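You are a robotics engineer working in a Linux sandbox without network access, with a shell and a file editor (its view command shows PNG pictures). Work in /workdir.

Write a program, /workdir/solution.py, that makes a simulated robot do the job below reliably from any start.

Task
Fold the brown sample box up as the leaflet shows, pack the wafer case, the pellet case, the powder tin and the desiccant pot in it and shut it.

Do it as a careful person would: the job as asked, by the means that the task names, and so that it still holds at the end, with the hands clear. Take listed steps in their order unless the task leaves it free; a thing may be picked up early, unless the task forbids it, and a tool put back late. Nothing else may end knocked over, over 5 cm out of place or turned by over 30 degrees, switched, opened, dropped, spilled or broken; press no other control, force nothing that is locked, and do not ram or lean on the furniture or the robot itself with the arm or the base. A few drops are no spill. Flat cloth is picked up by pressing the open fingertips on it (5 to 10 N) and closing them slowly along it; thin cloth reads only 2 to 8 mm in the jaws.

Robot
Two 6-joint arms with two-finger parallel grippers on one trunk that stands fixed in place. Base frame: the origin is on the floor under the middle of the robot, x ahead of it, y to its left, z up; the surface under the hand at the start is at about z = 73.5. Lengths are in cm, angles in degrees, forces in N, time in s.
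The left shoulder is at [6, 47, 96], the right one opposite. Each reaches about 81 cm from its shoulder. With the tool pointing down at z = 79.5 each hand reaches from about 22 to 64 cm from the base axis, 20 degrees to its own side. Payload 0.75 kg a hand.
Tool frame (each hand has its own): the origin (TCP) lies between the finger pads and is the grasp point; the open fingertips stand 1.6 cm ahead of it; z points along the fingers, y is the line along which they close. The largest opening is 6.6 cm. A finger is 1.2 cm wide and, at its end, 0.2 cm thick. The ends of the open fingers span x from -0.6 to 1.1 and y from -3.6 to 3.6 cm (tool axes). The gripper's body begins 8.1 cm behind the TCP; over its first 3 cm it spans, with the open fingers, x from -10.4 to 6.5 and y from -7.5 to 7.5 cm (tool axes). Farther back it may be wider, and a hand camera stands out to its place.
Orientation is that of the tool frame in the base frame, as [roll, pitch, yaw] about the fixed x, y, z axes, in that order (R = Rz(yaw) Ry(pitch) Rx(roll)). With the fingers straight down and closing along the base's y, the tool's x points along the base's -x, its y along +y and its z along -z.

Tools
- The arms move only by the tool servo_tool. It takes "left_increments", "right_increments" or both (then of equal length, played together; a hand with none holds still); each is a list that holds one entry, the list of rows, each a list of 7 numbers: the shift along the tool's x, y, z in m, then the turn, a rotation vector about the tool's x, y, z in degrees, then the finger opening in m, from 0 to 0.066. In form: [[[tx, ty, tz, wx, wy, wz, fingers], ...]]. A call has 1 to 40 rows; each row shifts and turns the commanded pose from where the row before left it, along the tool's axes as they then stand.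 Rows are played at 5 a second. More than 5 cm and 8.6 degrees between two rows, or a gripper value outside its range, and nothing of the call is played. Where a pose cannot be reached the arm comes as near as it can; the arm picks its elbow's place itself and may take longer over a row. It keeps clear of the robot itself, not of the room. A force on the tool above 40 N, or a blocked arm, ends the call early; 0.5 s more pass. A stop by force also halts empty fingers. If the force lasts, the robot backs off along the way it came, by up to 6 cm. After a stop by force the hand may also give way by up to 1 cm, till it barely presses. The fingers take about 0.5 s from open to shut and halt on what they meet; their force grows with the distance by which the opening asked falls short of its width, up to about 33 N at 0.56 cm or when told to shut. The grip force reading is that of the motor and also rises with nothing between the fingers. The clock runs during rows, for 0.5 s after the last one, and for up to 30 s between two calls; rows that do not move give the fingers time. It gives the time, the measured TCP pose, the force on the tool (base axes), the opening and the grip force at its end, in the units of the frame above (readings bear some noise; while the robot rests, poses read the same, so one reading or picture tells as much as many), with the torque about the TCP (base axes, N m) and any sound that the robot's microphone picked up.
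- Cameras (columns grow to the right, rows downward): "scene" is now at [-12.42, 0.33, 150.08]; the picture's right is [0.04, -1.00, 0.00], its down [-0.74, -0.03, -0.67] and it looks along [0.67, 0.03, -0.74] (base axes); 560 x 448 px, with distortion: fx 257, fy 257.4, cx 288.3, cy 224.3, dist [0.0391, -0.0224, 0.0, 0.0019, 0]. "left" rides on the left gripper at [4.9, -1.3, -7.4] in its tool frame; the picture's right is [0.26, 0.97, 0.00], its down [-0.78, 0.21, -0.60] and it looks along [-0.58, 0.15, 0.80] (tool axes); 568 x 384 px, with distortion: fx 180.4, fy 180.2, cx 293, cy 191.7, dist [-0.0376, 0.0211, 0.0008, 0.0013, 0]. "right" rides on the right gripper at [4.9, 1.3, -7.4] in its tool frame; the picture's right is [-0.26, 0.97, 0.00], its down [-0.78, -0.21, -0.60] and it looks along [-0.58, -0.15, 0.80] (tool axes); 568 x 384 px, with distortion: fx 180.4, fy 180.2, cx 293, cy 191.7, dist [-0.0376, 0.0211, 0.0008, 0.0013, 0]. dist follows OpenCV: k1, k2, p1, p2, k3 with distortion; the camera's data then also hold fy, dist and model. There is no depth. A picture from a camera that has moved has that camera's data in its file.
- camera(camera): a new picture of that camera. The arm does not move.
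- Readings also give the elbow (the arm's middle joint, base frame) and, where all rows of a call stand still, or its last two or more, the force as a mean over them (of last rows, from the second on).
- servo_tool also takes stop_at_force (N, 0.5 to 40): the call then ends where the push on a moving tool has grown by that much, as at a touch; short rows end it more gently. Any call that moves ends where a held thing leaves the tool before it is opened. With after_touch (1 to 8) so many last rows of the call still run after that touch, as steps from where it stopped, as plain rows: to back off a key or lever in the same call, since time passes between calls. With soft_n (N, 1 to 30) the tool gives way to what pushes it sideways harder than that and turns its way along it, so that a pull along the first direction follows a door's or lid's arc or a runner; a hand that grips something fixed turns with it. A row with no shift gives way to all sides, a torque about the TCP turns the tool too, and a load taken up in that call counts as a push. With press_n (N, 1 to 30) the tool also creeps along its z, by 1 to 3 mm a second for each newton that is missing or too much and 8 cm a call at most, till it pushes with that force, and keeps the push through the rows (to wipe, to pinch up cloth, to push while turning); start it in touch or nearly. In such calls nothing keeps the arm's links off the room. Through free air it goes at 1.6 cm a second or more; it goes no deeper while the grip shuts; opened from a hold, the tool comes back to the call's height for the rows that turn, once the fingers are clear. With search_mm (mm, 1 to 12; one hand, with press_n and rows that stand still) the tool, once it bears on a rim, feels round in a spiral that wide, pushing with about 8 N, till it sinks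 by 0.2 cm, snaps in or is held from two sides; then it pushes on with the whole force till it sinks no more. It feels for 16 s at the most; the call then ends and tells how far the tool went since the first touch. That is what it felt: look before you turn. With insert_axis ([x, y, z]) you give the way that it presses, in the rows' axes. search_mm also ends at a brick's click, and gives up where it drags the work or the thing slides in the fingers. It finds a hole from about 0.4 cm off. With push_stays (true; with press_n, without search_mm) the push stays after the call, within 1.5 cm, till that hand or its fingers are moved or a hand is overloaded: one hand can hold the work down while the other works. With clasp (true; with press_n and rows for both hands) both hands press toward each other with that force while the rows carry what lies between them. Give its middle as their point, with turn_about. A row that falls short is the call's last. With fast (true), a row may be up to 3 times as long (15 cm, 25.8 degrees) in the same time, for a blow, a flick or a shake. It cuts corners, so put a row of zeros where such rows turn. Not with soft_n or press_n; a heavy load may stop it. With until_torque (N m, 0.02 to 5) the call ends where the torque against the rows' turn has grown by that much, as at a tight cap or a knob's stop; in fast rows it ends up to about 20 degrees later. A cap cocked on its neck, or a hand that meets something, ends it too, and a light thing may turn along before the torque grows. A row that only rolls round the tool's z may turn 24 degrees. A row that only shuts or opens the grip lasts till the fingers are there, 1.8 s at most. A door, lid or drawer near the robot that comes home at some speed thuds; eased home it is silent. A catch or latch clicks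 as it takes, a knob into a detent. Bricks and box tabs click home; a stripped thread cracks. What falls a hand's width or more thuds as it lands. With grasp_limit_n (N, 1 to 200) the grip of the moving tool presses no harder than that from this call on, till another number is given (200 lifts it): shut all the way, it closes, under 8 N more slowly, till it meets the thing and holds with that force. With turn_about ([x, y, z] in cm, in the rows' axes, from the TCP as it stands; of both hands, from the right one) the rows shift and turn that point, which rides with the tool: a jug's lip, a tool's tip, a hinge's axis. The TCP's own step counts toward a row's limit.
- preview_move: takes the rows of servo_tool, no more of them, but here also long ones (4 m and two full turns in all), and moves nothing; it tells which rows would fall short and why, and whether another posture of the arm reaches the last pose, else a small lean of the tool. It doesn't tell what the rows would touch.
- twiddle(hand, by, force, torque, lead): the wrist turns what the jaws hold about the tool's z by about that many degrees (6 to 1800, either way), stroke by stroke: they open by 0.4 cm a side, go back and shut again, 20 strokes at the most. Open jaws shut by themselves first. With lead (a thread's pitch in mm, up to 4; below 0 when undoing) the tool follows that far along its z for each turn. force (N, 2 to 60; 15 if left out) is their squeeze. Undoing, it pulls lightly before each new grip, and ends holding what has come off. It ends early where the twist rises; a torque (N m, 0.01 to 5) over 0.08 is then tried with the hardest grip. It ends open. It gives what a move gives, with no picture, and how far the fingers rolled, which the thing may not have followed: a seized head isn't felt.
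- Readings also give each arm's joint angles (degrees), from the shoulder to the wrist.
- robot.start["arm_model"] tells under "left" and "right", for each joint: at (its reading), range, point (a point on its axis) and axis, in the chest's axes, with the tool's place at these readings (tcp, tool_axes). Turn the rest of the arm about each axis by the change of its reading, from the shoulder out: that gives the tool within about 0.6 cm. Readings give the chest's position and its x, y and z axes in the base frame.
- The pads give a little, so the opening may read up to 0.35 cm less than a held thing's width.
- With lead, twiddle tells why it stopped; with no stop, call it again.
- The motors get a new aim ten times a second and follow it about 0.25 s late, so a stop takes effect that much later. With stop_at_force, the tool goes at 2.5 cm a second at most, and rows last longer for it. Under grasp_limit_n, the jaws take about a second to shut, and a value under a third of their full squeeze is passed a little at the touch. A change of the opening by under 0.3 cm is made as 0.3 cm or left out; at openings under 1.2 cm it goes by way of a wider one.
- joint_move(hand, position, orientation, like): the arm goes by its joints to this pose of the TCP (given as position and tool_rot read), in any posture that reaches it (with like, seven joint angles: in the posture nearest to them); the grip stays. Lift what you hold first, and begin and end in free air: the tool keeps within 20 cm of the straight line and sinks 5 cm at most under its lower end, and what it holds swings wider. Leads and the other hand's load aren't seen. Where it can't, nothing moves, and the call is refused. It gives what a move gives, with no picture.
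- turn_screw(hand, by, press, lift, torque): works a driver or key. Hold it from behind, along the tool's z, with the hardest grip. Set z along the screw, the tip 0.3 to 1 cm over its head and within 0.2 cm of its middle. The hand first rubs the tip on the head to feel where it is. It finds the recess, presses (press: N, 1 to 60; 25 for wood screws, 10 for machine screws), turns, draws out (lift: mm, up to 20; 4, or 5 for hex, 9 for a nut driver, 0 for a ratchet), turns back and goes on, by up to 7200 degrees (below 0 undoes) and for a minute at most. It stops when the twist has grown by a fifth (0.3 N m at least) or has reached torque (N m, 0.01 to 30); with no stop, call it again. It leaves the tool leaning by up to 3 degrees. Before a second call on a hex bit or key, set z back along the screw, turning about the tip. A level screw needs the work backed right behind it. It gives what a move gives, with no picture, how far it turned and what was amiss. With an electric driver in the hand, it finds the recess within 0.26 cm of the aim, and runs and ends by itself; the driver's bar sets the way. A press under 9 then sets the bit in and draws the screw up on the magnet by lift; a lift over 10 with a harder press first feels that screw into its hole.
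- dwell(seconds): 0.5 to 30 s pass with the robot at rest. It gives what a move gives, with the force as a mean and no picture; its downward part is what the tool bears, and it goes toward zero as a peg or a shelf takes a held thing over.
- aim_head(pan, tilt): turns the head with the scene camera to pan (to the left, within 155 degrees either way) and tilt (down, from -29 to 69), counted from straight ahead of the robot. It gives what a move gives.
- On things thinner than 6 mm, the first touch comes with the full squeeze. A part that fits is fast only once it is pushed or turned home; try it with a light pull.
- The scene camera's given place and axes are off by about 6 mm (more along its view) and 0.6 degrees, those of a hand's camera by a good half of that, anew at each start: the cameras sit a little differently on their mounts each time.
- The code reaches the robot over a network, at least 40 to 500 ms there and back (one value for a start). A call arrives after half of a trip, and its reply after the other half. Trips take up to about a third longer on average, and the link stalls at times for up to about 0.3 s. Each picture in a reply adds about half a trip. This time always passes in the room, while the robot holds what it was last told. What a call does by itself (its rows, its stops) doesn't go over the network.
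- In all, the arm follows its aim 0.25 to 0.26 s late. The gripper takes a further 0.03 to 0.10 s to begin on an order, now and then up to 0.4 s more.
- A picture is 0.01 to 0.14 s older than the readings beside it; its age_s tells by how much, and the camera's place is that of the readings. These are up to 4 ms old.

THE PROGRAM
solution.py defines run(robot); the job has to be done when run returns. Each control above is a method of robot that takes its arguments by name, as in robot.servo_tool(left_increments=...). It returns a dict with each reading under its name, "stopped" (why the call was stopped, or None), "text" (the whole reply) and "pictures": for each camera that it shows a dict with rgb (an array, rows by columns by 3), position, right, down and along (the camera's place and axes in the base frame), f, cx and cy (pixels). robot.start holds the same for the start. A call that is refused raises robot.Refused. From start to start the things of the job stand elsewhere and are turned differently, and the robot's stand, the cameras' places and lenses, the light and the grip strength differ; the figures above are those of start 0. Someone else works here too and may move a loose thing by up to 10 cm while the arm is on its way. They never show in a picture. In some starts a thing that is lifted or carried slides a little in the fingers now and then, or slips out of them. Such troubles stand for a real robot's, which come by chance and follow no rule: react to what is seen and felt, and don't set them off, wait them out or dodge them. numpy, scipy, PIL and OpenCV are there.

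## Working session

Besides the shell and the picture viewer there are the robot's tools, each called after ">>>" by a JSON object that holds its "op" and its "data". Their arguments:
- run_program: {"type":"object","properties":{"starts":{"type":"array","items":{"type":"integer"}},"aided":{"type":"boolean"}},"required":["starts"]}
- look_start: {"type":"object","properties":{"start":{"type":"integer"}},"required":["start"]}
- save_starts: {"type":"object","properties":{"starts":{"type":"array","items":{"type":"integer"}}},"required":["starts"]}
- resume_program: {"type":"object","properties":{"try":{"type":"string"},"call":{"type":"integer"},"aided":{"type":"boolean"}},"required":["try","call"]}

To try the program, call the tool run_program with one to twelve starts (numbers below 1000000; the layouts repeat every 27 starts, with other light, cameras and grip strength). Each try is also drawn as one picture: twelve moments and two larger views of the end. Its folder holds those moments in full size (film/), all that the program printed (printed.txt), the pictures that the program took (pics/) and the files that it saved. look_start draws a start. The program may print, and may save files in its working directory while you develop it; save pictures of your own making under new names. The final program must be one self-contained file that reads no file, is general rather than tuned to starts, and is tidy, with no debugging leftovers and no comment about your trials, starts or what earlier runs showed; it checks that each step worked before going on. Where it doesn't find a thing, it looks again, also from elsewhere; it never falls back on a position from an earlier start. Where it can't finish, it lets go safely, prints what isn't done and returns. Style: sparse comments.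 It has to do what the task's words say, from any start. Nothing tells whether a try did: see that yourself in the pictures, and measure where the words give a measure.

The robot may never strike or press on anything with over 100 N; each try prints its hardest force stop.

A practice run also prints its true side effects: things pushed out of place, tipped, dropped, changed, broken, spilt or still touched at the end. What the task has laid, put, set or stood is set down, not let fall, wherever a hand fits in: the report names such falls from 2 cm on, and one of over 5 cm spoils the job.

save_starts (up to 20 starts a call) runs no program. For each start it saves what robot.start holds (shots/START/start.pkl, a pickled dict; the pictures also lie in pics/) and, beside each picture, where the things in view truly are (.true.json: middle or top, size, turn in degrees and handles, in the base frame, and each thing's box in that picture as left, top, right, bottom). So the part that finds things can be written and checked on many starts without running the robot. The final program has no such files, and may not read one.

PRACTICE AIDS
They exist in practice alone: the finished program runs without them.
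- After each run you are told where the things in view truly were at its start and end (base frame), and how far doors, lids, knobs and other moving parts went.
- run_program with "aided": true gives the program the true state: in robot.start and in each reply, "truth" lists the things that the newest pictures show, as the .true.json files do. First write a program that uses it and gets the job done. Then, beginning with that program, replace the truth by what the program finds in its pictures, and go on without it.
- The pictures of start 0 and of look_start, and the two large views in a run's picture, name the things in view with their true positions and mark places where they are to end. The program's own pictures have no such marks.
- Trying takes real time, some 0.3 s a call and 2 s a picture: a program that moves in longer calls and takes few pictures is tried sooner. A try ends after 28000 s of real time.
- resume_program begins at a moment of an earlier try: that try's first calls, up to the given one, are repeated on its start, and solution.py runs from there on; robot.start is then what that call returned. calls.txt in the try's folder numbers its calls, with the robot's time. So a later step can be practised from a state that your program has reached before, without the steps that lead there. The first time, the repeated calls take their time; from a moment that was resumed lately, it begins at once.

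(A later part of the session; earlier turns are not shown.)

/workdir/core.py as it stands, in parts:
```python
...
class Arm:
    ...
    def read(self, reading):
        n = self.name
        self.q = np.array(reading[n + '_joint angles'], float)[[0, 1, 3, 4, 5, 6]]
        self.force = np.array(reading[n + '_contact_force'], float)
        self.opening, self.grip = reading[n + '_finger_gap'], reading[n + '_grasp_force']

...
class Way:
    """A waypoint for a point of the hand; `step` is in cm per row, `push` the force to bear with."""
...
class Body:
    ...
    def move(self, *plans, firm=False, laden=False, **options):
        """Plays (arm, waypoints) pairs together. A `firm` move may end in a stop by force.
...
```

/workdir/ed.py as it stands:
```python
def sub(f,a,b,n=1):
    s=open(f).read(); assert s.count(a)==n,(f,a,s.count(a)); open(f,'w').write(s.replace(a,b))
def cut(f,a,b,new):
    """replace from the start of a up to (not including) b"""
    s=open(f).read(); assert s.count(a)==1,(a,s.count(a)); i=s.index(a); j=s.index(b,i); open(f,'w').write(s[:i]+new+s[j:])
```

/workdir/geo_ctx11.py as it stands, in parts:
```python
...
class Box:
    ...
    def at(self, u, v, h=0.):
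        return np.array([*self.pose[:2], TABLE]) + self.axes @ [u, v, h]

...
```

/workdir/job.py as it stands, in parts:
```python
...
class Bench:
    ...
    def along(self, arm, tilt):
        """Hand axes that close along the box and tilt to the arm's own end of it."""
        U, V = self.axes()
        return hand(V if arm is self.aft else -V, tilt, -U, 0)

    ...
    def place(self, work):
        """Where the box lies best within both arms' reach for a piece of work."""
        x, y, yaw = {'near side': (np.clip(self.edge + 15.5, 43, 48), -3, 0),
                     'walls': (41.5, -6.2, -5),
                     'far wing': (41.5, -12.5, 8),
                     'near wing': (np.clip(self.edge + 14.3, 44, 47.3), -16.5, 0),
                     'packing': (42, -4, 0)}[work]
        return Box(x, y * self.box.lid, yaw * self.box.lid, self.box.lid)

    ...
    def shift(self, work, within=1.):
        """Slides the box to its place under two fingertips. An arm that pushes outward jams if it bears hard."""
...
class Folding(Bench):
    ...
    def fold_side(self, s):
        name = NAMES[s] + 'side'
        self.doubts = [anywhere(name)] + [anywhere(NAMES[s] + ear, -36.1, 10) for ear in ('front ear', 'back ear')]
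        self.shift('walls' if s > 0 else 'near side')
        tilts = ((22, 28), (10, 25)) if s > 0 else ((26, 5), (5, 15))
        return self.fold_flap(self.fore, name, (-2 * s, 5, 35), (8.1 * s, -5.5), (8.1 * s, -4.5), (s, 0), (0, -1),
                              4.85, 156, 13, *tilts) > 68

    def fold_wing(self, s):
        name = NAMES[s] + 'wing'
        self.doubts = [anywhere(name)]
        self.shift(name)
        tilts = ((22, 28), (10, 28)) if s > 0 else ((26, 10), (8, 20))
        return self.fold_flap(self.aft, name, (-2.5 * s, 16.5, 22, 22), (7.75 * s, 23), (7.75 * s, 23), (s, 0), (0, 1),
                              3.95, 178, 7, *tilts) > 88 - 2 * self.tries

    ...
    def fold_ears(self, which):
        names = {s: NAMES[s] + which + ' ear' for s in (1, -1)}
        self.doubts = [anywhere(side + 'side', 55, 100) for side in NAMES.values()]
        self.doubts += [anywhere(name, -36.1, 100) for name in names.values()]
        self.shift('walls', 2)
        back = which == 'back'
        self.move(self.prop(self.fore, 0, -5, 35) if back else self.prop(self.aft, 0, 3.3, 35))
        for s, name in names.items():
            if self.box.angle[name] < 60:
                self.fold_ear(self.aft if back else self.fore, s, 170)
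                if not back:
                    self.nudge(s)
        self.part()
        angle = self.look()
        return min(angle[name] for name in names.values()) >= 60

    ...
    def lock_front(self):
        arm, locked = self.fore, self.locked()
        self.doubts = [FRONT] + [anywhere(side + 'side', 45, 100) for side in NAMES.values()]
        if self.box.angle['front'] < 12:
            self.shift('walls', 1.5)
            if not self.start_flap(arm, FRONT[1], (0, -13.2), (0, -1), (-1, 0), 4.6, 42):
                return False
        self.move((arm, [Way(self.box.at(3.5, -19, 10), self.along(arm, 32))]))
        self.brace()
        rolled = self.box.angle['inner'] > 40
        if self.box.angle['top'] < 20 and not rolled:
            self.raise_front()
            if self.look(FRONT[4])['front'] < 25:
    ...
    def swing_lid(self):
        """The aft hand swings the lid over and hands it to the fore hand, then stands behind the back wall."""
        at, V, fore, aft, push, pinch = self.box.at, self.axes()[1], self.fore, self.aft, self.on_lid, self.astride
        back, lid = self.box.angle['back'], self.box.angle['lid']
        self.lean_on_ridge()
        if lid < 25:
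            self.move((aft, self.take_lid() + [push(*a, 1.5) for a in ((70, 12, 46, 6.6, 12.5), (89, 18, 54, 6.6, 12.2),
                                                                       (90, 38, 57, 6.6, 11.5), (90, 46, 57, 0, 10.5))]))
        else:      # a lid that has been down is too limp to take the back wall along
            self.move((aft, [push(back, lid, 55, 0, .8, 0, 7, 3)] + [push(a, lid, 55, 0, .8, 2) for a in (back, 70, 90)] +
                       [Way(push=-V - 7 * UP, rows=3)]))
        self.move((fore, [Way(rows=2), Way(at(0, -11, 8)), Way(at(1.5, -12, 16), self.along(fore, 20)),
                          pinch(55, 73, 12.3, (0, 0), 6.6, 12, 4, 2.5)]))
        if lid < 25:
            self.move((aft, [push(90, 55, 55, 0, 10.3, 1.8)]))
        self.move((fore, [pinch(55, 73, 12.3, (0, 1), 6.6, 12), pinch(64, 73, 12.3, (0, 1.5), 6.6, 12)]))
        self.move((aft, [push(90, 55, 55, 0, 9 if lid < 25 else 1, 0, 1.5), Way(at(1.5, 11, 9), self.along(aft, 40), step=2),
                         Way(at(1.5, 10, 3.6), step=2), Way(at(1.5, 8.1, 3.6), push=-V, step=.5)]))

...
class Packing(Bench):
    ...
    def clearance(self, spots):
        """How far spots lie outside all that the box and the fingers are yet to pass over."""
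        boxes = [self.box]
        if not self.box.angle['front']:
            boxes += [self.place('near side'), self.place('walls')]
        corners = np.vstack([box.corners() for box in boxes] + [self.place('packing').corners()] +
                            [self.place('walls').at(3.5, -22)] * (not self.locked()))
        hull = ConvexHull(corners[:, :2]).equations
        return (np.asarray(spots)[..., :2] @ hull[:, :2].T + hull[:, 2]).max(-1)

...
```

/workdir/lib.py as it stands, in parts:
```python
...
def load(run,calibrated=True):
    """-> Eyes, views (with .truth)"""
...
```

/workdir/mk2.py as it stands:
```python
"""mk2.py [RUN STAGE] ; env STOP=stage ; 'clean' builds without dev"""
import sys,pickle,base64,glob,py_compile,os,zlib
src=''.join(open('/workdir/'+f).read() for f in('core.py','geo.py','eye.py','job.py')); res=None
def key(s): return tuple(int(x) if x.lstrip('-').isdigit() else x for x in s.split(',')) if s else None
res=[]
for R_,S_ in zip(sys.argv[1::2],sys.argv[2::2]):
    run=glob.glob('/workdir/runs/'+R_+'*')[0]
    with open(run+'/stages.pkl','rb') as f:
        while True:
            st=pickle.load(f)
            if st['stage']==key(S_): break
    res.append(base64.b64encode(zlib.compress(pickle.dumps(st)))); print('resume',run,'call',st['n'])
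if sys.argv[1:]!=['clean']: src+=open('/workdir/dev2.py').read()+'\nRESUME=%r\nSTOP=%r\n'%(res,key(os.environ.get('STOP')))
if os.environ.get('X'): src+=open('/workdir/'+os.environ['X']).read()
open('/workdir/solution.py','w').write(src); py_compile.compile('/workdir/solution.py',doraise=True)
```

```bash
cd /workdir && cat eye.py
```

```text
# ---------------------------------------------------------------- seeing the box

class Head:
    """Carries the scene camera; its `error` is laid out like an arm's."""
    name, q = 'scene', None

    def __init__(self):
        self.error = np.zeros(18)

    def place(self, q, error=None):
        return np.zeros(3), np.eye(3)


class View:
    """A picture, sorted into card (1), bare surroundings (-1) and what the dark robot may hide (0)."""

    def __init__(self, picture, holder):
        self.holder, self.q = holder, holder.q
        self.lens = np.array([[picture['f'], 0, picture['cx']], [0, picture.get('fy', picture['f']), picture['cy']], [0, 0, 1.]])
        self.dist = np.array(picture.get('dist', [0] * 5), float)
        p, R = holder.place(self.q, np.zeros(18))
        axes = Rotation.from_matrix(np.array([picture[k] for k in ('right', 'down', 'along')]).T).as_matrix()
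        self.mount = R.T @ (picture['position'] - p), R.T @ axes
        rgb = cv2.GaussianBlur(picture['rgb'].astype(np.float32), (0, 0), .7)
        bright = rgb[rgb.mean(2) >= .75 * np.percentile(rgb.mean(2), 92)] + 1
        warmth = bright[:, 0] / bright[:, 2]
        self.rgb = rgb / np.median(bright[warmth < 1.12 * np.percentile(warmth, 20)], 0)
        red, blue = self.rgb[..., 0], self.rgb[..., 2]
        self.brown = red - blue
        card = (self.brown > .115 * (red + blue)) & (self.brown > .07)
        self.sort = np.where(card, 1., np.where(self.rgb.mean(2) > .5, -1., 0.)).astype(np.float32)
        self.aim()

    def pose(self, error):
        p, R = self.holder.place(self.q, error)
        return p + R @ (self.mount[0] + error[6:9]), R @ turn(error[9:12]) @ self.mount[1]

    def aim(self):
        self.eye, self.axes = self.pose(self.holder.error)

    def project(self, points):
        x, y, z = np.moveaxis((np.asarray(points) - self.eye) @ self.axes, -1, 0)
        x, y = (np.clip(a / np.maximum(z, 1e-3), -3, 3) for a in (x, y))
        k1, k2, p1, p2, k3 = self.dist
        r = x * x + y * y
        k = 1 + (k1 * r + k2 * r * r + k3 * r ** 3) * (r < 5)
        x, y = x * k + 2 * p1 * x * y + p2 * (r + 2 * x * x), y * k + 2 * p2 * x * y + p1 * (r + 2 * y * y)
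        return np.stack([x, y], -1) * self.lens.diagonal()[:2] + self.lens[:2, 2]

    def rays(self, pixels):
        flat = cv2.undistortPoints(np.asarray(pixels, float).reshape(-1, 1, 2), self.lens, self.dist)[:, 0]
        return np.c_[flat, np.ones(len(flat))] @ self.axes.T

    @staticmethod
    def sample(image, pixels):
        return cv2.remap(image, pixels.astype(np.float32), None, cv2.INTER_LINEAR)

    def plan(self, centre, half, scale):
        """The picture laid on the level plane through `centre`, and where each of its pixels lies."""
        x, y = np.meshgrid(*[np.arange(-h, h + scale / 2, scale) for h in half], indexing='ij')
        spots = np.stack([x, y, 0 * x], -1) + centre
        return self.sample(self.rgb, self.project(spots)), spots

    def grid(self, centre, radius=36):
        """Rays towards the surroundings of a point, and the signed area of card that each one sees."""
        scale = np.linalg.norm(centre - self.eye) / self.lens[0, 0]
        step = int(np.clip(.6 / scale, 2, 6))
        v, u = np.mgrid[:self.sort.shape[0]:step, :self.sort.shape[1]:step].reshape(2, -1)
        rays, sort = unit(self.rays(np.c_[u, v])), self.sort[v, u]
        near = (np.linalg.norm(np.cross(rays, centre - self.eye), axis=1) < radius) & (sort != 0)
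        return rays[near], sort[near] * (step * scale) ** 2

    def outline(self, box, radius):
        """Compares the box's outline with the picture, within `radius` cm.

        Gives how far the edge lies outside each point (pixels), the weight of that, how it changes with
        the box's pose and creases and with the camera's pose, and which points should have been seen."""
        frames = box.frames()
        R, origin = (np.array(a)[RIM_PANEL] for a in zip(*frames.values()))
        points, along, middle = (np.einsum('nij,nj->ni', R, a) for a in (RIM, RIM_ALONG, RIM_MIDDLE))
        out = unit(np.cross(points + origin - self.eye, along))
        out *= np.sign(np.sum(out * (points - middle), 1))[:, None]
        points += origin + R[:, :, 2] * CARD / 2 * np.sign(np.sum(out * R[:, :, 2], 1))[:, None]
        pixels = self.project(points)
        keep = ((pixels > 5) & (pixels < np.array(self.sort.shape[::-1]) - 6)).all(1)
        keep &= ~box.hides(self.eye, points + .15 * out - self.eye) & ~box.hides(self.eye, points + .6 * out - self.eye)
        if not keep.any():
            return None
        points, along, out, pixels, panel = (a[keep] for a in (points, along, out, pixels, RIM_PANEL))
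        normal = unit((self.project(points + .01 * along) - pixels) @ [[0, 1], [-1, 0]])
        scale = np.sum((self.project(points + .01 * out) - pixels) * normal, 1) / .01
        normal, scale = normal * np.sign(scale)[:, None], np.abs(scale)
        span = np.maximum(radius * scale, 2)

        steps = np.linspace(-1, 1, 41)
        line = pixels[:, None] + (span[:, None] * steps)[..., None] * normal[:, None]
        width = np.maximum(span / 20, 1)[:, None, None] * normal[:, None]
        drop = self.sample(self.brown, line - width) - self.sample(self.brown, line + width)
        inside, outside = (self.sample(self.sort, line + k * (width + 2 * normal[:, None])) for k in (-1, 1))
        drop *= (inside > .3) & (outside < -.3)
        best = (drop * (1 - .5 * steps ** 2)).argmax(1)
        drop = np.maximum(drop - .7 * drop[np.arange(len(best)), best, None], 0) * (np.abs(np.arange(41) - best[:, None]) < 12)
        found = drop.max(1) > .012
        offset = span * (drop @ steps) / (drop.sum(1) + 1e-9)
        weight = found / (1 + (offset / np.maximum(span / 3, 1)) ** 2) / (1 + (.15 * scale) ** 2 + (span / 4) ** 2)

        pull = out * scale[:, None]
        by_box = [pull[:, 0], pull[:, 1], np.radians(np.cross(points - box.at(0, 0), pull)[:, 2])]
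        for name, carried in zip(CREASES, CARRIES[panel].T):
            (S, origin), (_, point, axis, _) = frames[name], PANELS[name]
            by_box.append(carried * np.radians(np.cross((points - origin) @ S - [*point, 0], pull @ S) @ [*axis, 0]))
        by_camera = -np.c_[pull, np.radians(np.cross(points - self.eye, pull))]
        due = (inside[:, 20] != 0) & (outside[:, 20] != 0)
        return offset, weight, np.array(by_box).T, by_camera, due, found & (np.abs(offset) < 1 + .25 * scale)

    def sensitivity(self):
        """How the camera's place and axes change with the errors of what holds it."""
        poses = [self.pose(self.holder.error + step) for step in np.eye(18) * .01]
        return np.array([[*(eye - self.eye), *rotvec(axes @ self.axes.T)] for eye, axes in poses]).T / .01


class Eyes:
    """Follows the box in the pictures, and learns the errors of the arms and cameras from the flat blank."""

    DOUBT = np.tile([1, 1, 1, 3, 3, 3, .35, .35, .35, .35, .35, .35, .5, .5, .5, .4, .4, .4], (3, 1))
    DOUBT[2, 6:12] = .7
    JITTER = np.array([.05, .05, .05, .1, .1, .1, .4])

    def __init__(self, body):
        self.robot, self.head = body.robot, Head()
        self.holders = [*body.arms, self.head]
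        self.knowledge = np.diag(self.DOUBT.ravel() ** -2)

    def take(self, *holders):
        return [View(self.robot.camera(camera=h.name)['pictures'][h.name], h) for h in holders]

    def fit(self, box, views, radii, loose=(), learn=False):
        """Refines the box and its `loose` creases on its outline; gives the share that the pictures bear out."""
        n = 3 + len(CREASES)
        angles = np.array([box.angle[name] for name in CREASES])
        x = start = np.r_[box.pose, angles, np.ravel([h.error for h in self.holders])]
        doubt = np.where(angles == 0, 1e-3, [5 if name in loose else .5 for name in CREASES])
        prior = block_diag(np.diag(np.r_[5, 5, 10, doubt] ** -2), self.knowledge * (1 if learn else 1e6))
        for radius in radii:
            H, g, seen = prior.copy(), prior @ (start - x), np.zeros(2)
            for view in views:
                compared = view.outline(box, radius)
                if compared is None:
                    continue
                offset, weight, by_box, by_camera, due, met = compared
                A = np.zeros((len(offset), len(x) + 1))
                A[:, :n], A[:, -1] = by_box, offset
                if learn:
                    first = n + 18 * self.holders.index(view.holder)
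                    A[:, first:first + 18] = by_camera @ view.sensitivity()
                C = np.c_[by_camera, np.ones(len(offset))] * self.JITTER
                WA, WC = A.T * weight, C.T * weight
                M = WA @ A - WA @ C @ np.linalg.solve(WC @ C + np.eye(7), WC @ A)
                H, g, seen = H + M[:-1, :-1], g + M[:-1, -1], seen + [(due & met).sum(), due.sum()]
            x = x + np.linalg.solve(H, g)
            box.pose = x[:3]
            box.angle.update(zip(CREASES, np.where(angles == 0, 0, x[3:n])))
            if learn:
                for holder, error in zip(self.holders, x[n:].reshape(3, 18)):
                    holder.error = error
                for view in views:
                    view.aim()
        if learn:
            self.knowledge = np.linalg.inv(np.linalg.inv(H)[n:, n:])
        return seen[0] / (seen[1] + 20)

    def sight_fingers(self, arm, views):
        """Refines a hand camera's mount from the ends of the open fingers, which are dark in all pictures."""
        view, light = views[0], np.max([v.rgb.mean(2) for v in views], 0)
        p, R = arm.place(view.q)
        x, z = np.meshgrid(np.arange(-.9, 1.6, .03), np.arange(-.5, 3.5, .03))
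        for y in -3.3, 3.3:
            dark = view.sample(light, view.project(p + np.stack([x, 0 * x + y, z], -1) @ R.T)) < .5
            end = z[dark].max(initial=0)
            if not .3 < end < 3.3:
                continue
            seen = np.array([x[dark & (z > end - .5)].mean(), y, end])
            ray = seen - R.T @ (view.eye - p)
            across = np.eye(3) - np.outer(unit(ray), unit(ray))
            H, first = np.zeros((3, 54)), 18 * self.holders.index(arm) + 6
            H[:, first:first + 6] = across @ np.c_[np.eye(3), np.radians(np.cross(np.eye(3), ray)).T] / .04
            self.knowledge = self.knowledge + H.T @ H
            change = np.linalg.solve(self.knowledge, H.T @ across @ (TIP + [0, y, 0] - seen) / .04)
            for holder, error in zip(self.holders, change.reshape(3, 18)):
                holder.error = holder.error + error
            view.aim()
            p, R = arm.place(view.q)

    def choose(self, box, views, states):
        """Folds the box to whichever of these states, or its present one, covers the card in the pictures best."""
        states = [{name: box.angle[name] for name in states[0]}] + states
        moving = [n for n in PANELS if set(states[0]) & set(lineage(n))]
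        score = np.r_[2., np.zeros(len(states) - 1)]
        for view in views:
            rays, area = view.grid(box.at(0, 0))
            free = ~box.hides(view.eye, rays, set(PANELS) - set(moving))
            rays, area = rays[free], area[free]
            score += [area @ box.hides(view.eye, rays, moving, **state) for state in states]
        box.angle.update(states[score.argmax()])

    def follow(self, box, views, doubts=(), least=.55):
        """Brings the box up to date if it is about where it was; each doubt lists states that creases may be in."""
        new, loose = Box(*box.pose, box.lid, box.angle), [name for states in doubts for name in states[0]]
        self.fit(new, views, (3, 2, 1.2), loose)
        for radii in (2, 1.2, .7), (1.2, .7, .4, .25):
            new.angle = dict(box.angle)
            for states in doubts:
                self.choose(new, views, states)
            share = self.fit(new, views, radii, loose)
        if share > least:
            box.pose, box.angle = new.pose, new.angle
        return share > least

    def search(self, view, known, states):
        """Finds the box anywhere on the table in a scene picture: flat, or as it is `known`, or in one of the states."""
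        rays, area = view.grid(np.array([45., 0, TABLE]), 62)
        spots = view.eye + rays * ((TABLE - view.eye[2]) / rays[:, 2:])
        count, labels, stats, _ = cv2.connectedComponentsWithStats((view.sort > 0).astype(np.uint8))
        pixel = view.project(spots).round().astype(int)
        blob = labels[pixel[:, 1], pixel[:, 0]] * (spots[:, 0] < 72)
        middle = spots[blob == 1 + np.bincount(blob, minlength=count + 1)[1:].argmax()].mean(0)

        def guess(yaw, lid, angle):
            box = Box(*middle[:2], yaw, lid, angle)
            box.pose[:2] += (middle - spots[box.hides(view.eye, rays)].mean(0))[:2]
            return box

        def overlap(box):
            return area @ box.hides(view.eye, rays)
        kinds = [(known.lid, {**known.angle, **state}) for state in [{}, *states]] if known else [(1, None), (-1, None)]
        yaws = known.pose[2] + np.arange(-64, 65, 8) if known else range(-90, 90, 8)
        boxes = [max((guess(yaw, *kind) for yaw in yaws), key=overlap) for kind in kinds]
        for box in boxes:
            self.fit(box, [view], (3, 2, 1.2, .8))
        return max(boxes, key=overlap)


# ---------------------------------------------------------------- seeing the things to pack

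# Length, width (none if round), height, and the top's lightness, redness and greenness with their leeway.
THINGS = {'pellet case': (4.8, 3.6, 1.8, (.62, -.5, -.08), (.35, .32, .2)),
          'desiccant pot': (3.6, None, 2., (.8, .55, -.06), (.35, .36, .14)),
          'wafer case': (4.6, 4.6, 1.8, (.42, 0, 0), (.28, .14, .1)),
          'powder tin': (4.4, None, 2., (.95, 0, 0), (.25, .12, .08))}
LABEL = np.array([.95, 0, 0])


def find_thing(view, box, name, centre, half, avoid=(), scale=.1):
    """The best match for a thing's top within `half` cm of `centre`: how good it is, its place and its turn."""
    length, width, height, colour, leeway = THINGS[name]
    image, spots = view.plan([*centre[:2], TABLE + height], np.add(half, 6), scale)
    x, y = np.meshgrid(*[np.arange(-round(6 / scale), round(6 / scale) + 1) * scale] * 2, indexing='ij')
    radius = np.hypot(x, y)

    def mean(values, zone):
        return cv2.filter2D(values.astype(np.float32), -1, zone / zone.sum())
    grads = [cv2.Sobel(image, -1, dy, dx) / 8 / scale for dx, dy in ((1, 0), (0, 1))]
    xx, yy, xy = (np.sum(a * b, 2) for a, b in ((grads[0],) * 2, (grads[1],) * 2, grads))
    field = np.array([xx - yy, 2 * xy]) / (xx + yy + .06 ** 2)
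    tint = image @ np.array([[1 / 3, 1, -.5], [1 / 3, 0, 1], [1 / 3, -1, -.5]], np.float32)
    card = box.hides(view.eye, spots.reshape(-1, 3) - view.eye).reshape(spots.shape[:2])
    clutter = (tint[..., 1] > .07) & (mean(card, radius < 1.2) < .01)
    trust = 1 / (1 + (mean(clutter, np.abs(radius - 4.7) < 1.2) / .22) ** 2)
    trust *= np.interp(np.linalg.norm(spots[..., :2], axis=2), (79, 88), (1, .5))
    trust *= (np.abs(spots[..., :2] - centre[:2]) <= half).all(2)
    for spot in avoid:
        trust *= np.linalg.norm(spots[..., :2] - spot[:2], axis=2) > 3.3

    def misfit(zone, expected):
        return np.sum(((mean(tint, zone) - expected) / leeway) ** 4, 2)
    label = misfit(radius < .9, .8 * LABEL + .2 * np.array(colour))
    best = 0., None, 0.
    for yaw in range(0, 90 if width == length else 180, round(50 * scale)) if width else [0]:
        if width:
            a, b = np.abs(x * cos(yaw) + y * sin(yaw)) - length / 2, np.abs(y * cos(yaw) - x * sin(yaw)) - width / 2
            depth, normal = -np.maximum(a, b), yaw + 90 * (b > a)
        else:
            depth, normal = length / 2 - radius, atan2(y, x)
        edge = np.exp(-(depth / (1.1 * scale)) ** 2)
        shape = sum(cv2.filter2D(f, -1, edge * k(2 * normal) / edge.sum()) for f, k in zip(field, (cos, sin)))
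        score = trust * shape / (1 + (label + misfit(np.abs(depth - .4) < .2, colour)) / 2)
        at = np.unravel_index(score.argmax(), score.shape)
        if score[at] > best[0]:
            best = score[at], spots[at], yaw
    return best


def bare_table(view):
    """Spots on the table, how far the bare top reaches around each, and the x of the table's near edge."""
    image, spots = view.plan([45, 0, TABLE], (27, 72), .5)
    bare = (image.mean(2) > .72) & (np.ptp(image, axis=2) < .13)
    room = cv2.distanceTransform(np.pad(bare, 1).astype(np.uint8), cv2.DIST_L2, 5)[1:-1, 1:-1] * .5
    edge = np.percentile(spots[(room > 1.2).argmax(0), 0, 0][np.abs(spots[0, :, 1]) < 45], 30) - 1.2
    return spots.reshape(-1, 3), room.ravel(), edge
```

```bash
cd /workdir && python3 - <<'E'
import json,glob
t=json.load(open('shots/23/pics/000_scene.true.json'))
print([o['name'] for o in t['things']]); print([k for k in t])
E
grep -n "far side\|fold_side" runs/051_start158/log.txt | head; cat runs/051_start158/printed.txt | head -20; cat r.sh sl.sh f2.sh
```

```text
['brown sample box', 'wafer case', 'brown sample box inside', 'pellet case', 'powder tin', 'desiccant pot', 'brown sample box left front ear', 'brown sample box left side', 'brown sample box left lid wing', 'brown sample box front wall', 'brown sample box wall top', 'brown sample box lid', 'brown sample box inner wall', 'brown sample box left back ear', 'brown sample box lid flap', 'brown sample box back wall']
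['time_s', 'things']
49:STEP fold_side -1 call 44 t 71.0
93:STEP fold_side 1 call 77 t 146.5
130:FAIL fold_side stopped in row 4 (right hand): the force on the tool passed its limit at 40 N (the readings are from after the
146:STEP fold_side 1 call 112 t 221.7
160:STEP fold_side 1 call 124 t 252.9
Trying again: stopped in row 4 (right hand): the force on the tool passed its limit at 40 N (the readings are from after the stop); the commanded pose is now the measured one
The box is folded, packed and shut.
#!/bin/bash
# r.sh RUN from to : log lines by call number
awk -v a=$2 -v b=$3 '{n=($1=="STEP")?$(NF-2):$2; if(n+0>=a&&n+0<=b&&$0!~/^# [0-9.]+ [0-9.]+ stops so far[^|]*$/)print}' runs/$1*/log.txt | sed 's/  */ /g; s/\[ /[/g; s/ \]/]/g; s/\. / /g; s/\.\]/]/g' | cut -c1-${4:-135}
#!/bin/bash
# sl.sh FILE [pattern] [width]
grep -aE "${2:-^(STEP|FAIL|END|CRASH|#|Trace)}" $1 | sed 's/  */ /g; s/\[ /[/g; s/ \]/]/g' | cut -c1-${3:-130}
#!/bin/bash
# f2.sh RUN from to [arm]
./r.sh $1 $2 $3 170 | grep -aE "^ :|LOOK|^#| ${4:-r} aim" | sed 's/^ *//; s/ z [-0-9. ]*$//; s/push \[[^]]*\] //; s/^\([0-9]*\) [0-9.]* [lr] aim/\1/; s/: the force on the tool.*/ FORCE/; s/: the held thing.*/ LEFT/' | cut -c1-125 | tr '\n' '~' | sed 's/~: [0-9]*/ =>/g' | tr '~' '\n'
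```

View /workdir/runs/051_start158/film/04_267s.png

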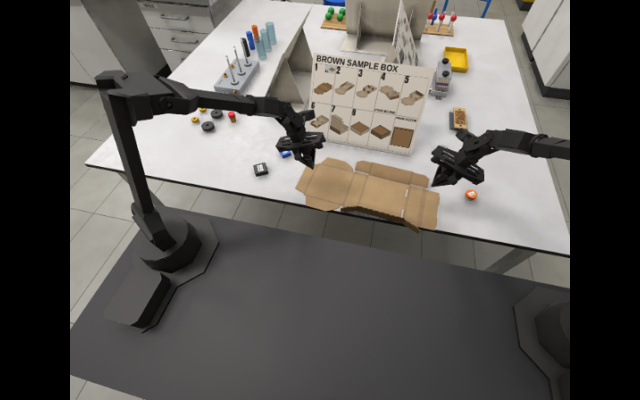

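```bash
cd /workdir && ./f2.sh 051_start158 90 140 r; sed -n 1,200p dev2.py | head -120
```

```text
90 [9.7 -5.68 0.36] err [-0.07 -0.11 0.03] F [7 2 15] gap 6.1 8.3 => fS=14
91 [9.65 -5.68 0.63] err [-0.07 -0.09 0.09] F [9 4 16] gap 6.05 9.2 => fS=20
92 [9.57 -5.68 0.89] err [-0.15 -0.04 0.07] F [4 0 17] gap 5.98 8.1 => fS=27
93 [9.47 -5.68 1.15] err [-0.06 -0.08 0] F [3 -3 13] gap 5.36 6.2 => fS=31
94 [9.34 -5.68 1.39] err [-0.36 -0.08 -0.24] F [4 2 12] gap 4.22 0.1 => fS=12
95 [10.47 -5.76 4.18] err [-0.21 0.13 -0.5] F [1 0 -5] gap 6.41 0.1
96 [-1.21 -12 12] err [0.23 0.38 0.29] F [6 4 -2] gap 6.41 0.0
LOOK 99 3 0.93 [41.8 -5.9 -5.1] d [-0.4 -0.2 -1.1] fS=10/12 fFE=0/0 fBE=0/0
100 [11.95 -4.5 7] err [-0.4 -0.16 -0.76] F [-11 -5 2] gap 6.41 0.0
102 [12.22 -4.5 1.92] err [0.27 0.29 1.19] F [-26 -13 10] gap 4.01 0.1
# 103 205.5 stopped in row 4 (right hand) FORCE
# 103 forces [array([0., 1., 25]), array([-26., -13., 10])] -> [array([-2., 0., 4]), array([6., 3., 0])]
103 [8.08 -4.5 3.72] err [4.84 0.44 -0.08] F [6 3 0] gap 4.01 0.1
# 104 forces [array([-2., 0., 4]), array([6., 3., 0])] -> [array([7., -6., -4]), array([3., 1., -4])]
104 [15.02 -7.48 9.38] err [-0.23 -0.15 -0.99] F [3 1 -4] gap 5.53 0.0
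105 [-6.09 -41.8 22.5] err [-0.24 -0.03 0.07] F [4 0 -0] gap 6.6 0.0
LOOK 108 1 0.86 [41.7 -5.4 -5.4] d [-0.4 -0.2 -0.4] fS=11/12 fFE=-5/0 fBE=0/0
109 [-0.56 -12 12] err [-0.23 -0.14 -0.28] F [-4 -3 1] gap 6.6 0.1
LOOK 112 3 0.92 [41.7 -5.4 -5.6] d [-0.4 -0.2 -0.6] fS=11/12 fFE=-1/0 fBE=0/0
113 [11.95 -4.5 7] err [-0.41 -0.08 -0.79] F [-12 -6 2] gap 6.6 0.1
115 [12.2 -4.5 1.95] err [0.65 0.48 1.48] F [-12 -7 9] gap 4.0 0.1
116 [8.08 -4.5 3.72] err [0.85 -1.95 -1.82] F [15 3 -4] gap 4.17 4.0 => fS=33
117 [2.8 -4.5 2.27] err [1.15 -2.34 -1.96] F [17 -3 17] gap 4.22 4.8 => fS=73
118 [8.23 -4.5 8.63] err [-0.93 -0.71 -2.55] F [2 -0 -4] gap 4.0 0.1 => fS=40
119 [-0.53 -12 12] err [-0.53 -0.69 -1.67] F [6 4 -2] gap 4.0 0.2
120 [-0.53 -12 12] err [-0.56 -0.73 -1.62] F [6 4 -3] gap 4.0 0.1
LOOK 124 3 0.92 [40.1 -6.1 -15] d [-0.4 -0.1 -1] fS=36/40 fFE=-0/0 fBE=0/0
125 [4 -10.5 0.35] err [-0.16 -0.18 -0.29] F [0 -1 10] gap 0.0 17.5
126 [7.17 -9.35 0.06] err [-0.32 0.05 -0.03] F [-10 -5 12] gap 0.0 17.6
127 [-0.45 -12 12] err [-0.04 -0.13 -0.33] F [7 4 -2] gap 0.0 17.6
LOOK 130 3 0.92 [41.5 -6 -7] d [-0.4 -0.1 -1] fS=37/40 fFE=-1/0 fBE=0/0
131 [11.95 -4.5 7] err [-0.26 -0.08 -0.68] F [-10 -5 2] gap 0.0 17.3
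133 [11.31 -4.5 2.54] err [-0.07 -0.23 -0.64] F [-11 -6 3] gap 4.0 0.0
134 [8.08 -4.5 3.72] err [-0.45 0.1 -0.46] F [13 5 -6] gap 4.05 0.7 => fS=70
135 [2.8 -4.5 2.27] err [0.4 -0.21 0.11] F [12 2 16] gap 4.11 2.2 => fS=144 fFE=-18 fBE=-18
136 [8.23 -4.5 8.63] err [-0.27 0.1 -0.41] F [1 1 -4] gap 4.0 0.1 => fS=76 fFE=-8 fBE=-8
137 [0 -12 12] err [-0.05 -0.14 -0.02] F [7 4 -3] gap 4.0 0.1
138 [0 -12 12] err [-0.05 -0.15 0.01] F [6 3 -3] gap 4.0 0.0


# ---- dev helpers
import pickle,os,base64,time,traceback
np.set_printoptions(precision=2, suppress=True, linewidth=200)
STD = ('time','left_','right_','chest','head pan','left joints','right joints')
TRUTH={}; STATE=dict(n=0,t=0,local=False,J=None)
def say(*a):
    with open('log.txt','a') as f: print(*a,file=f)
def short(n): return n.replace('near ','n').replace('far ','f').replace('front ear','FE').replace('back ear','BE').replace('side','S').replace('wing','W')
def true_angles():
    lid=STATE['J'].box.lid; out={}
    for n in CREASES:
        w=n.split(); k=' '.join(w[1:]) if len(w)>1 else n
        r='brown sample box '+((('left ','right ')[(w[0]=='far')==(lid>0)]) if len(w)>1 else '')+{'front':'front wall','top':'wall top','inner':'inner wall','back':'back wall','flap':'lid flap','wing':'lid wing'}.get(k,k)
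        if r in TRUTH: out[n]=TRUTH[r]['now']
    return out
def grab(o):
    for t in o.get('truth') or []: TRUTH[t['name']]=dict(t,t=STATE['n'])
_call=Body.call
def call(self,control,**k):
    STATE['n']+=1; o=_call(self,control,**k); grab(o); STATE['t']=o['time']
    ex=' | '.join(l for l in o['text'].split('\n') if l.strip() and not l.startswith(STD+('stops so far',)))[:170]
    if ex and control!='joint_move': say('#',STATE['n'],o['time'],ex)
    if o.get('stopped') or STATE.get('was'): say('#',STATE['n'],'forces',STATE.get('F'),'->',[a.force.round(0) for a in self.arms])
    STATE['was']=o.get('stopped'); STATE['F']=[a.force.round(0) for a in self.arms]
    for a in self.arms:
        if a.name+'_increments' in k:
            p,R=a.aimed(); b=STATE['J'].box
            say(' .',STATE['n'],'%.1f'%o['time'],a.name[0],'aim',(p-b.at(0,0))@b.axes if b else p,'err',(a.tip()-p)@(b.axes if b else np.eye(3)),'push',a.push.round(0),'F',a.force.round(0),'gap',a.opening,a.grip,'z',*['%.2f'%(a.tip(TIP+[0,y*a.opening/2,0])[2]-TABLE) for y in(-1,1)])
    if STATE['J'].box and TRUTH:
        A=true_angles(); L=STATE.get('A',{}); ch=['%s=%.0f'%(short(n),a) for n,a in A.items() if abs(a-L.get(n,0))>2.5]
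        if ch: say(' :',STATE['n'],*ch); STATE['A']={**L,**{n:a for n,a in A.items() if abs(a-L.get(n,0))>2.5}}
    return o
Body.call=call
def _take(self,*holders):
    out=[]
    for h in holders:
        STATE['n']+=1; o=self.robot.camera(camera=h.name); out.append(View(o['pictures'][h.name],h)); grab(o); b=STATE['J'].box
        if not STATE['local']:
            with open('views.pkl','ab') as f: pickle.dump(dict(name=h.name,n=STATE['n'],q=h.q,error=h.error,truth=list(TRUTH.values()),gap=getattr(h,'opening',0),box=b and (b.pose,b.lid,dict(b.angle)),doubts=STATE['J'].doubts),f)
    return out
Eyes.take=_take
_fit=Eyes.fit
def fit(self,*a,**k): STATE['share']=s=_fit(self,*a,**k); return s
Eyes.fit=fit
_follow=Eyes.follow
def follow(self,box,views,*a,**k):
    ok=_follow(self,box,views,*a,**k); t=TRUTH.get('brown sample box'); J=STATE['J']
    if t and J.box:
        A=true_angles(); d=box.pose-[*t['centre'][:2],t['yaw']]; d[2]=(d[2]+90)%180-90
        say('LOOK',STATE['n'],len(views),'%.2f'%STATE['share'],box.pose.round(1),'d',d.round(1),*['%s=%.0f/%.0f'%(short(n),box.angle[n],A[n]) for n in A if abs(box.angle[n]-A[n])>4 or any(n in s[0] for s in J.doubts)])
    else: say('LOOK',STATE['n'],len(views),'%.2f'%STATE['share'],box.pose.round(1),*['%s=%.0f'%(short(n),box.angle[n]) for n in CREASES if any(n in s[0] for s in J.doubts)])
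    return ok
Eyes.follow=follow
_find=find_thing
def find_thing(view,box,name,*a,**k):
    s,p,yaw=r=_find(view,box,name,*a,**k); t=TRUTH.get(name)
    say('FIND' if view.q is not None else ' find',STATE['n'],name[:3],'%.2f'%s,p if p is None else p[:2].round(1),*(['d',(p-t['centre']).round(1)] if t and p is not None else []))
    return r
def logged(name):
    f=getattr(Job,name)
    def g(self,*a,**k):
        say('STEP',name,*[x for x in a if isinstance(x,(str,int))],'call',STATE['n'],'t',STATE['t'])
        try: r=f(self,*a,**k)
        except Failed as e: say('FAIL',name,str(e)[:110]); raise
        if r is False: say('FAIL',name,'check')
        return r
    g.__name__=name; setattr(Job,name,g)
for n in'calibrate pinch_up make_room fold_side fold_ears lock_front fold_wing fold_lid_flap tuck_ears pack park raise_back shut_lid regroup'.split(): logged(n)
_until=Job.until
def until(self,step,*a):
    k=(step.__name__,*a)
    if STATE.get('skip') and k!=STATE['skip']: return True
    STATE['skip']=None
    if STOP and k==STOP: raise SystemExit
    if not STATE['local']:
        with open('stages.pkl','ab') as f: pickle.dump(dict(stage=k,n=STATE['n'],arms=[vars(x) for x in self.body.arms],clicks=self.body.clicks,head=self.eyes.head.error,box=self.box and vars(self.box),
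            job={x:v for x,v in vars(self).items() if x in('doubts','edge','spots','yaws','packed','mistaken')},table=getattr(self,'table',None) and self.table[1].astype(np.float16),truth=TRUTH,tilt=self.robot.start.get('head pan, tilt')),f)
    return _until(self,step,*a)
Job.until=until
def run(robot):
    STATE['local']=robot.local is True; J=STATE['J']=Job(robot); grab(robot.start)
    if STATE['local']:
        def cheated(name,state):
            f=getattr(Job,name)
            def g(self,*a):
                if name!='roll_front': f(self,*a)
                else: self.move((self.fore,[Way(self.box.at(3.5,-7.33,12),self.along(self.fore,0),3)]))
                for k,v in state.items(): robot.cheat(k,v)
                robot.plastic()
            setattr(Job,name,g)
        def sf(self,arm,started,*where):
            self.pinch_up(arm,9,*where); self.part()
            for k,v in started.items(): robot.cheat(k,v)
            robot.plastic(); self.look(started); return True
        Job.start_flap=sf
        cheated('roll_front',{'near side':90,'far side':90,'near front ear':90,'far front ear':90,'front':90,'top':90,'inner':90})
    if RESUME:
        import zlib; st=min((pickle.loads(zlib.decompress(base64.b64decode(r))) for r in RESUME),key=lambda s:sum(np.abs(a.q-v['q']).sum() for a,v in zip(J.body.arms,s['arms']))); STATE.update(skip=st['stage'],n=st['n']); TRUTH.update(st['truth'])
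        for a,v in zip(J.body.arms,st['arms']): vars(a).update(v)
        J.body.clicks=st['clicks']; J.eyes.head.error=st['head']; vars(J).update(st['job']); b=st['box']; J.box=Box(*b['pose'],b['lid'],b['angle']); J.fore,J.aft=(J.body.right,J.body.left)[::J.box.lid]
        x,y=np.meshgrid(np.arange(-27,27.1,.5)+45,np.arange(-72,72.1,.5),indexing='ij'); J.table=(np.stack([x,y,0*x+TABLE],-1).reshape(-1,3),st['table'],J.edge)
    try: J.run()
    except SystemExit: pass
    except Exception: say('CRASH',traceback.format_exc()[-900:]); print('CRASH')
    if J.box and TRUTH: say('END',STATE['t'],*['%s=%.0f'%(short(n),a) for n,a in true_angles().items()],*['%s%s'%(n[:3],((np.array(TRUTH[n]['centre'])-J.box.at(0,0))@J.box.axes).round(1)) for n in THINGS if n in TRUTH])
```

```bash
cd /workdir && for f in core geo eye job; do cp $f.py ${f}_ctx12.py; done && python3 - <<'E'
from ed import *
sub('job.py',"""                     'walls': (41.5, -6.2, -5),""","""                     'far side': (39.2, -6.2, -5),
                     'walls': (41.5, -6.2, -5),""")
sub('job.py',"self.shift('walls' if s > 0 else 'near side')","self.shift(name)")
sub('job.py',"self.shift('walls', 2)","self.shift('walls', 1.5)")
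sub('job.py',"boxes += [self.place('near side'), self.place('walls')]","boxes += map(self.place, ('near side', 'far side', 'walls'))")
sub('job.py',"""        self.move((fore, [Way(rows=2), Way(at(0, -11, 8)), Way(at(1.5, -12, 16), self.along(fore, 20)),
                          pinch(55, 73, 12.3, (0, 0), 6.6, 12, 4, 2.5)]))""","""        self.move((fore, [Way(rows=2), Way(at(0, -7.5, 7), step=1), Way(at(0, -11, 8)), Way(at(1.5, -12, 16), self.along(fore, 20)),
                          pinch(55, 73, 12.3, (0, 0), 6.6, 12, 4, 2.5)]))""")
E
python3 mk2.py && timeout 570 python3 sim2.py 12 2>&1 | tail -20
```

```text
The box is folded, packed and shut.
END 12 711 124
```

```bash
cd /workdir && python3 mk2.py clean && awk 'length>120{print FILENAME": "FNR": "length}' core.py geo.py eye.py job.py; python3 -m pyflakes solution.py 2>&1 | head; grep -n "#" solution.py; python3 - <<'E'
import ast,re
src=open('/workdir/solution.py').read()
t=ast.parse(src)
names=[n.name for n in ast.walk(t) if isinstance(n,(ast.FunctionDef,ast.ClassDef))]+[x.id for n in t.body if isinstance(n,ast.Assign) for tt in n.targets for x in ast.walk(tt) if isinstance(x,ast.Name)]
for n in set(names):
    if len(re.findall(r'\b'+n+r'\b',src))<2: print('unused',n)
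E
```

```text
eye.py: 21: 129
eye.py: 104: 127
eye.py: 222: 121
job.py: 184: 124
job.py: 223: 124
job.py: 226: 122
job.py: 332: 121
job.py: 417: 129
job.py: 423: 127
job.py: 434: 123
job.py: 461: 134
job.py: 464: 125
job.py: 476: 128
job.py: 482: 125
job.py: 483: 123
job.py: 505: 121
job.py: 507: 122
job.py: 509: 132
job.py: 514: 125
job.py: 542: 131
job.py: 647: 127
job.py: 656: 123
job.py: 684: 124
job.py: 738: 121
python3.13: No module named pyflakes
78:# ---------------------------------------------------------------- arms
82:STIFFNESS = np.array([1.35, 5.5, 5.5, 1.15, 2.5, 0.2])      # N m per degree
86:TRUNK = 25.      # an upright hand has to stay ahead of this
296:# ---------------------------------------------------------------- the box
399:# ---------------------------------------------------------------- seeing the box
641:# ---------------------------------------------------------------- seeing the things to pack
643:# Length, width (none if round), height, and the top's lightness, redness and greenness with their leeway.
700:# ---------------------------------------------------------------- at the table
702:# For the calibration: how far the camera swings outward, the hand tilts back and outward, and its height.
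861:# ---------------------------------------------------------------- folding
886:        # The outer fingertip has to skim the table, to meet an edge that is so thin.
1203:        else:      # a lid that has been down is too limp to take the back wall along
1245:# ---------------------------------------------------------------- packing
1444:# ---------------------------------------------------------------- the job
unused rx
```

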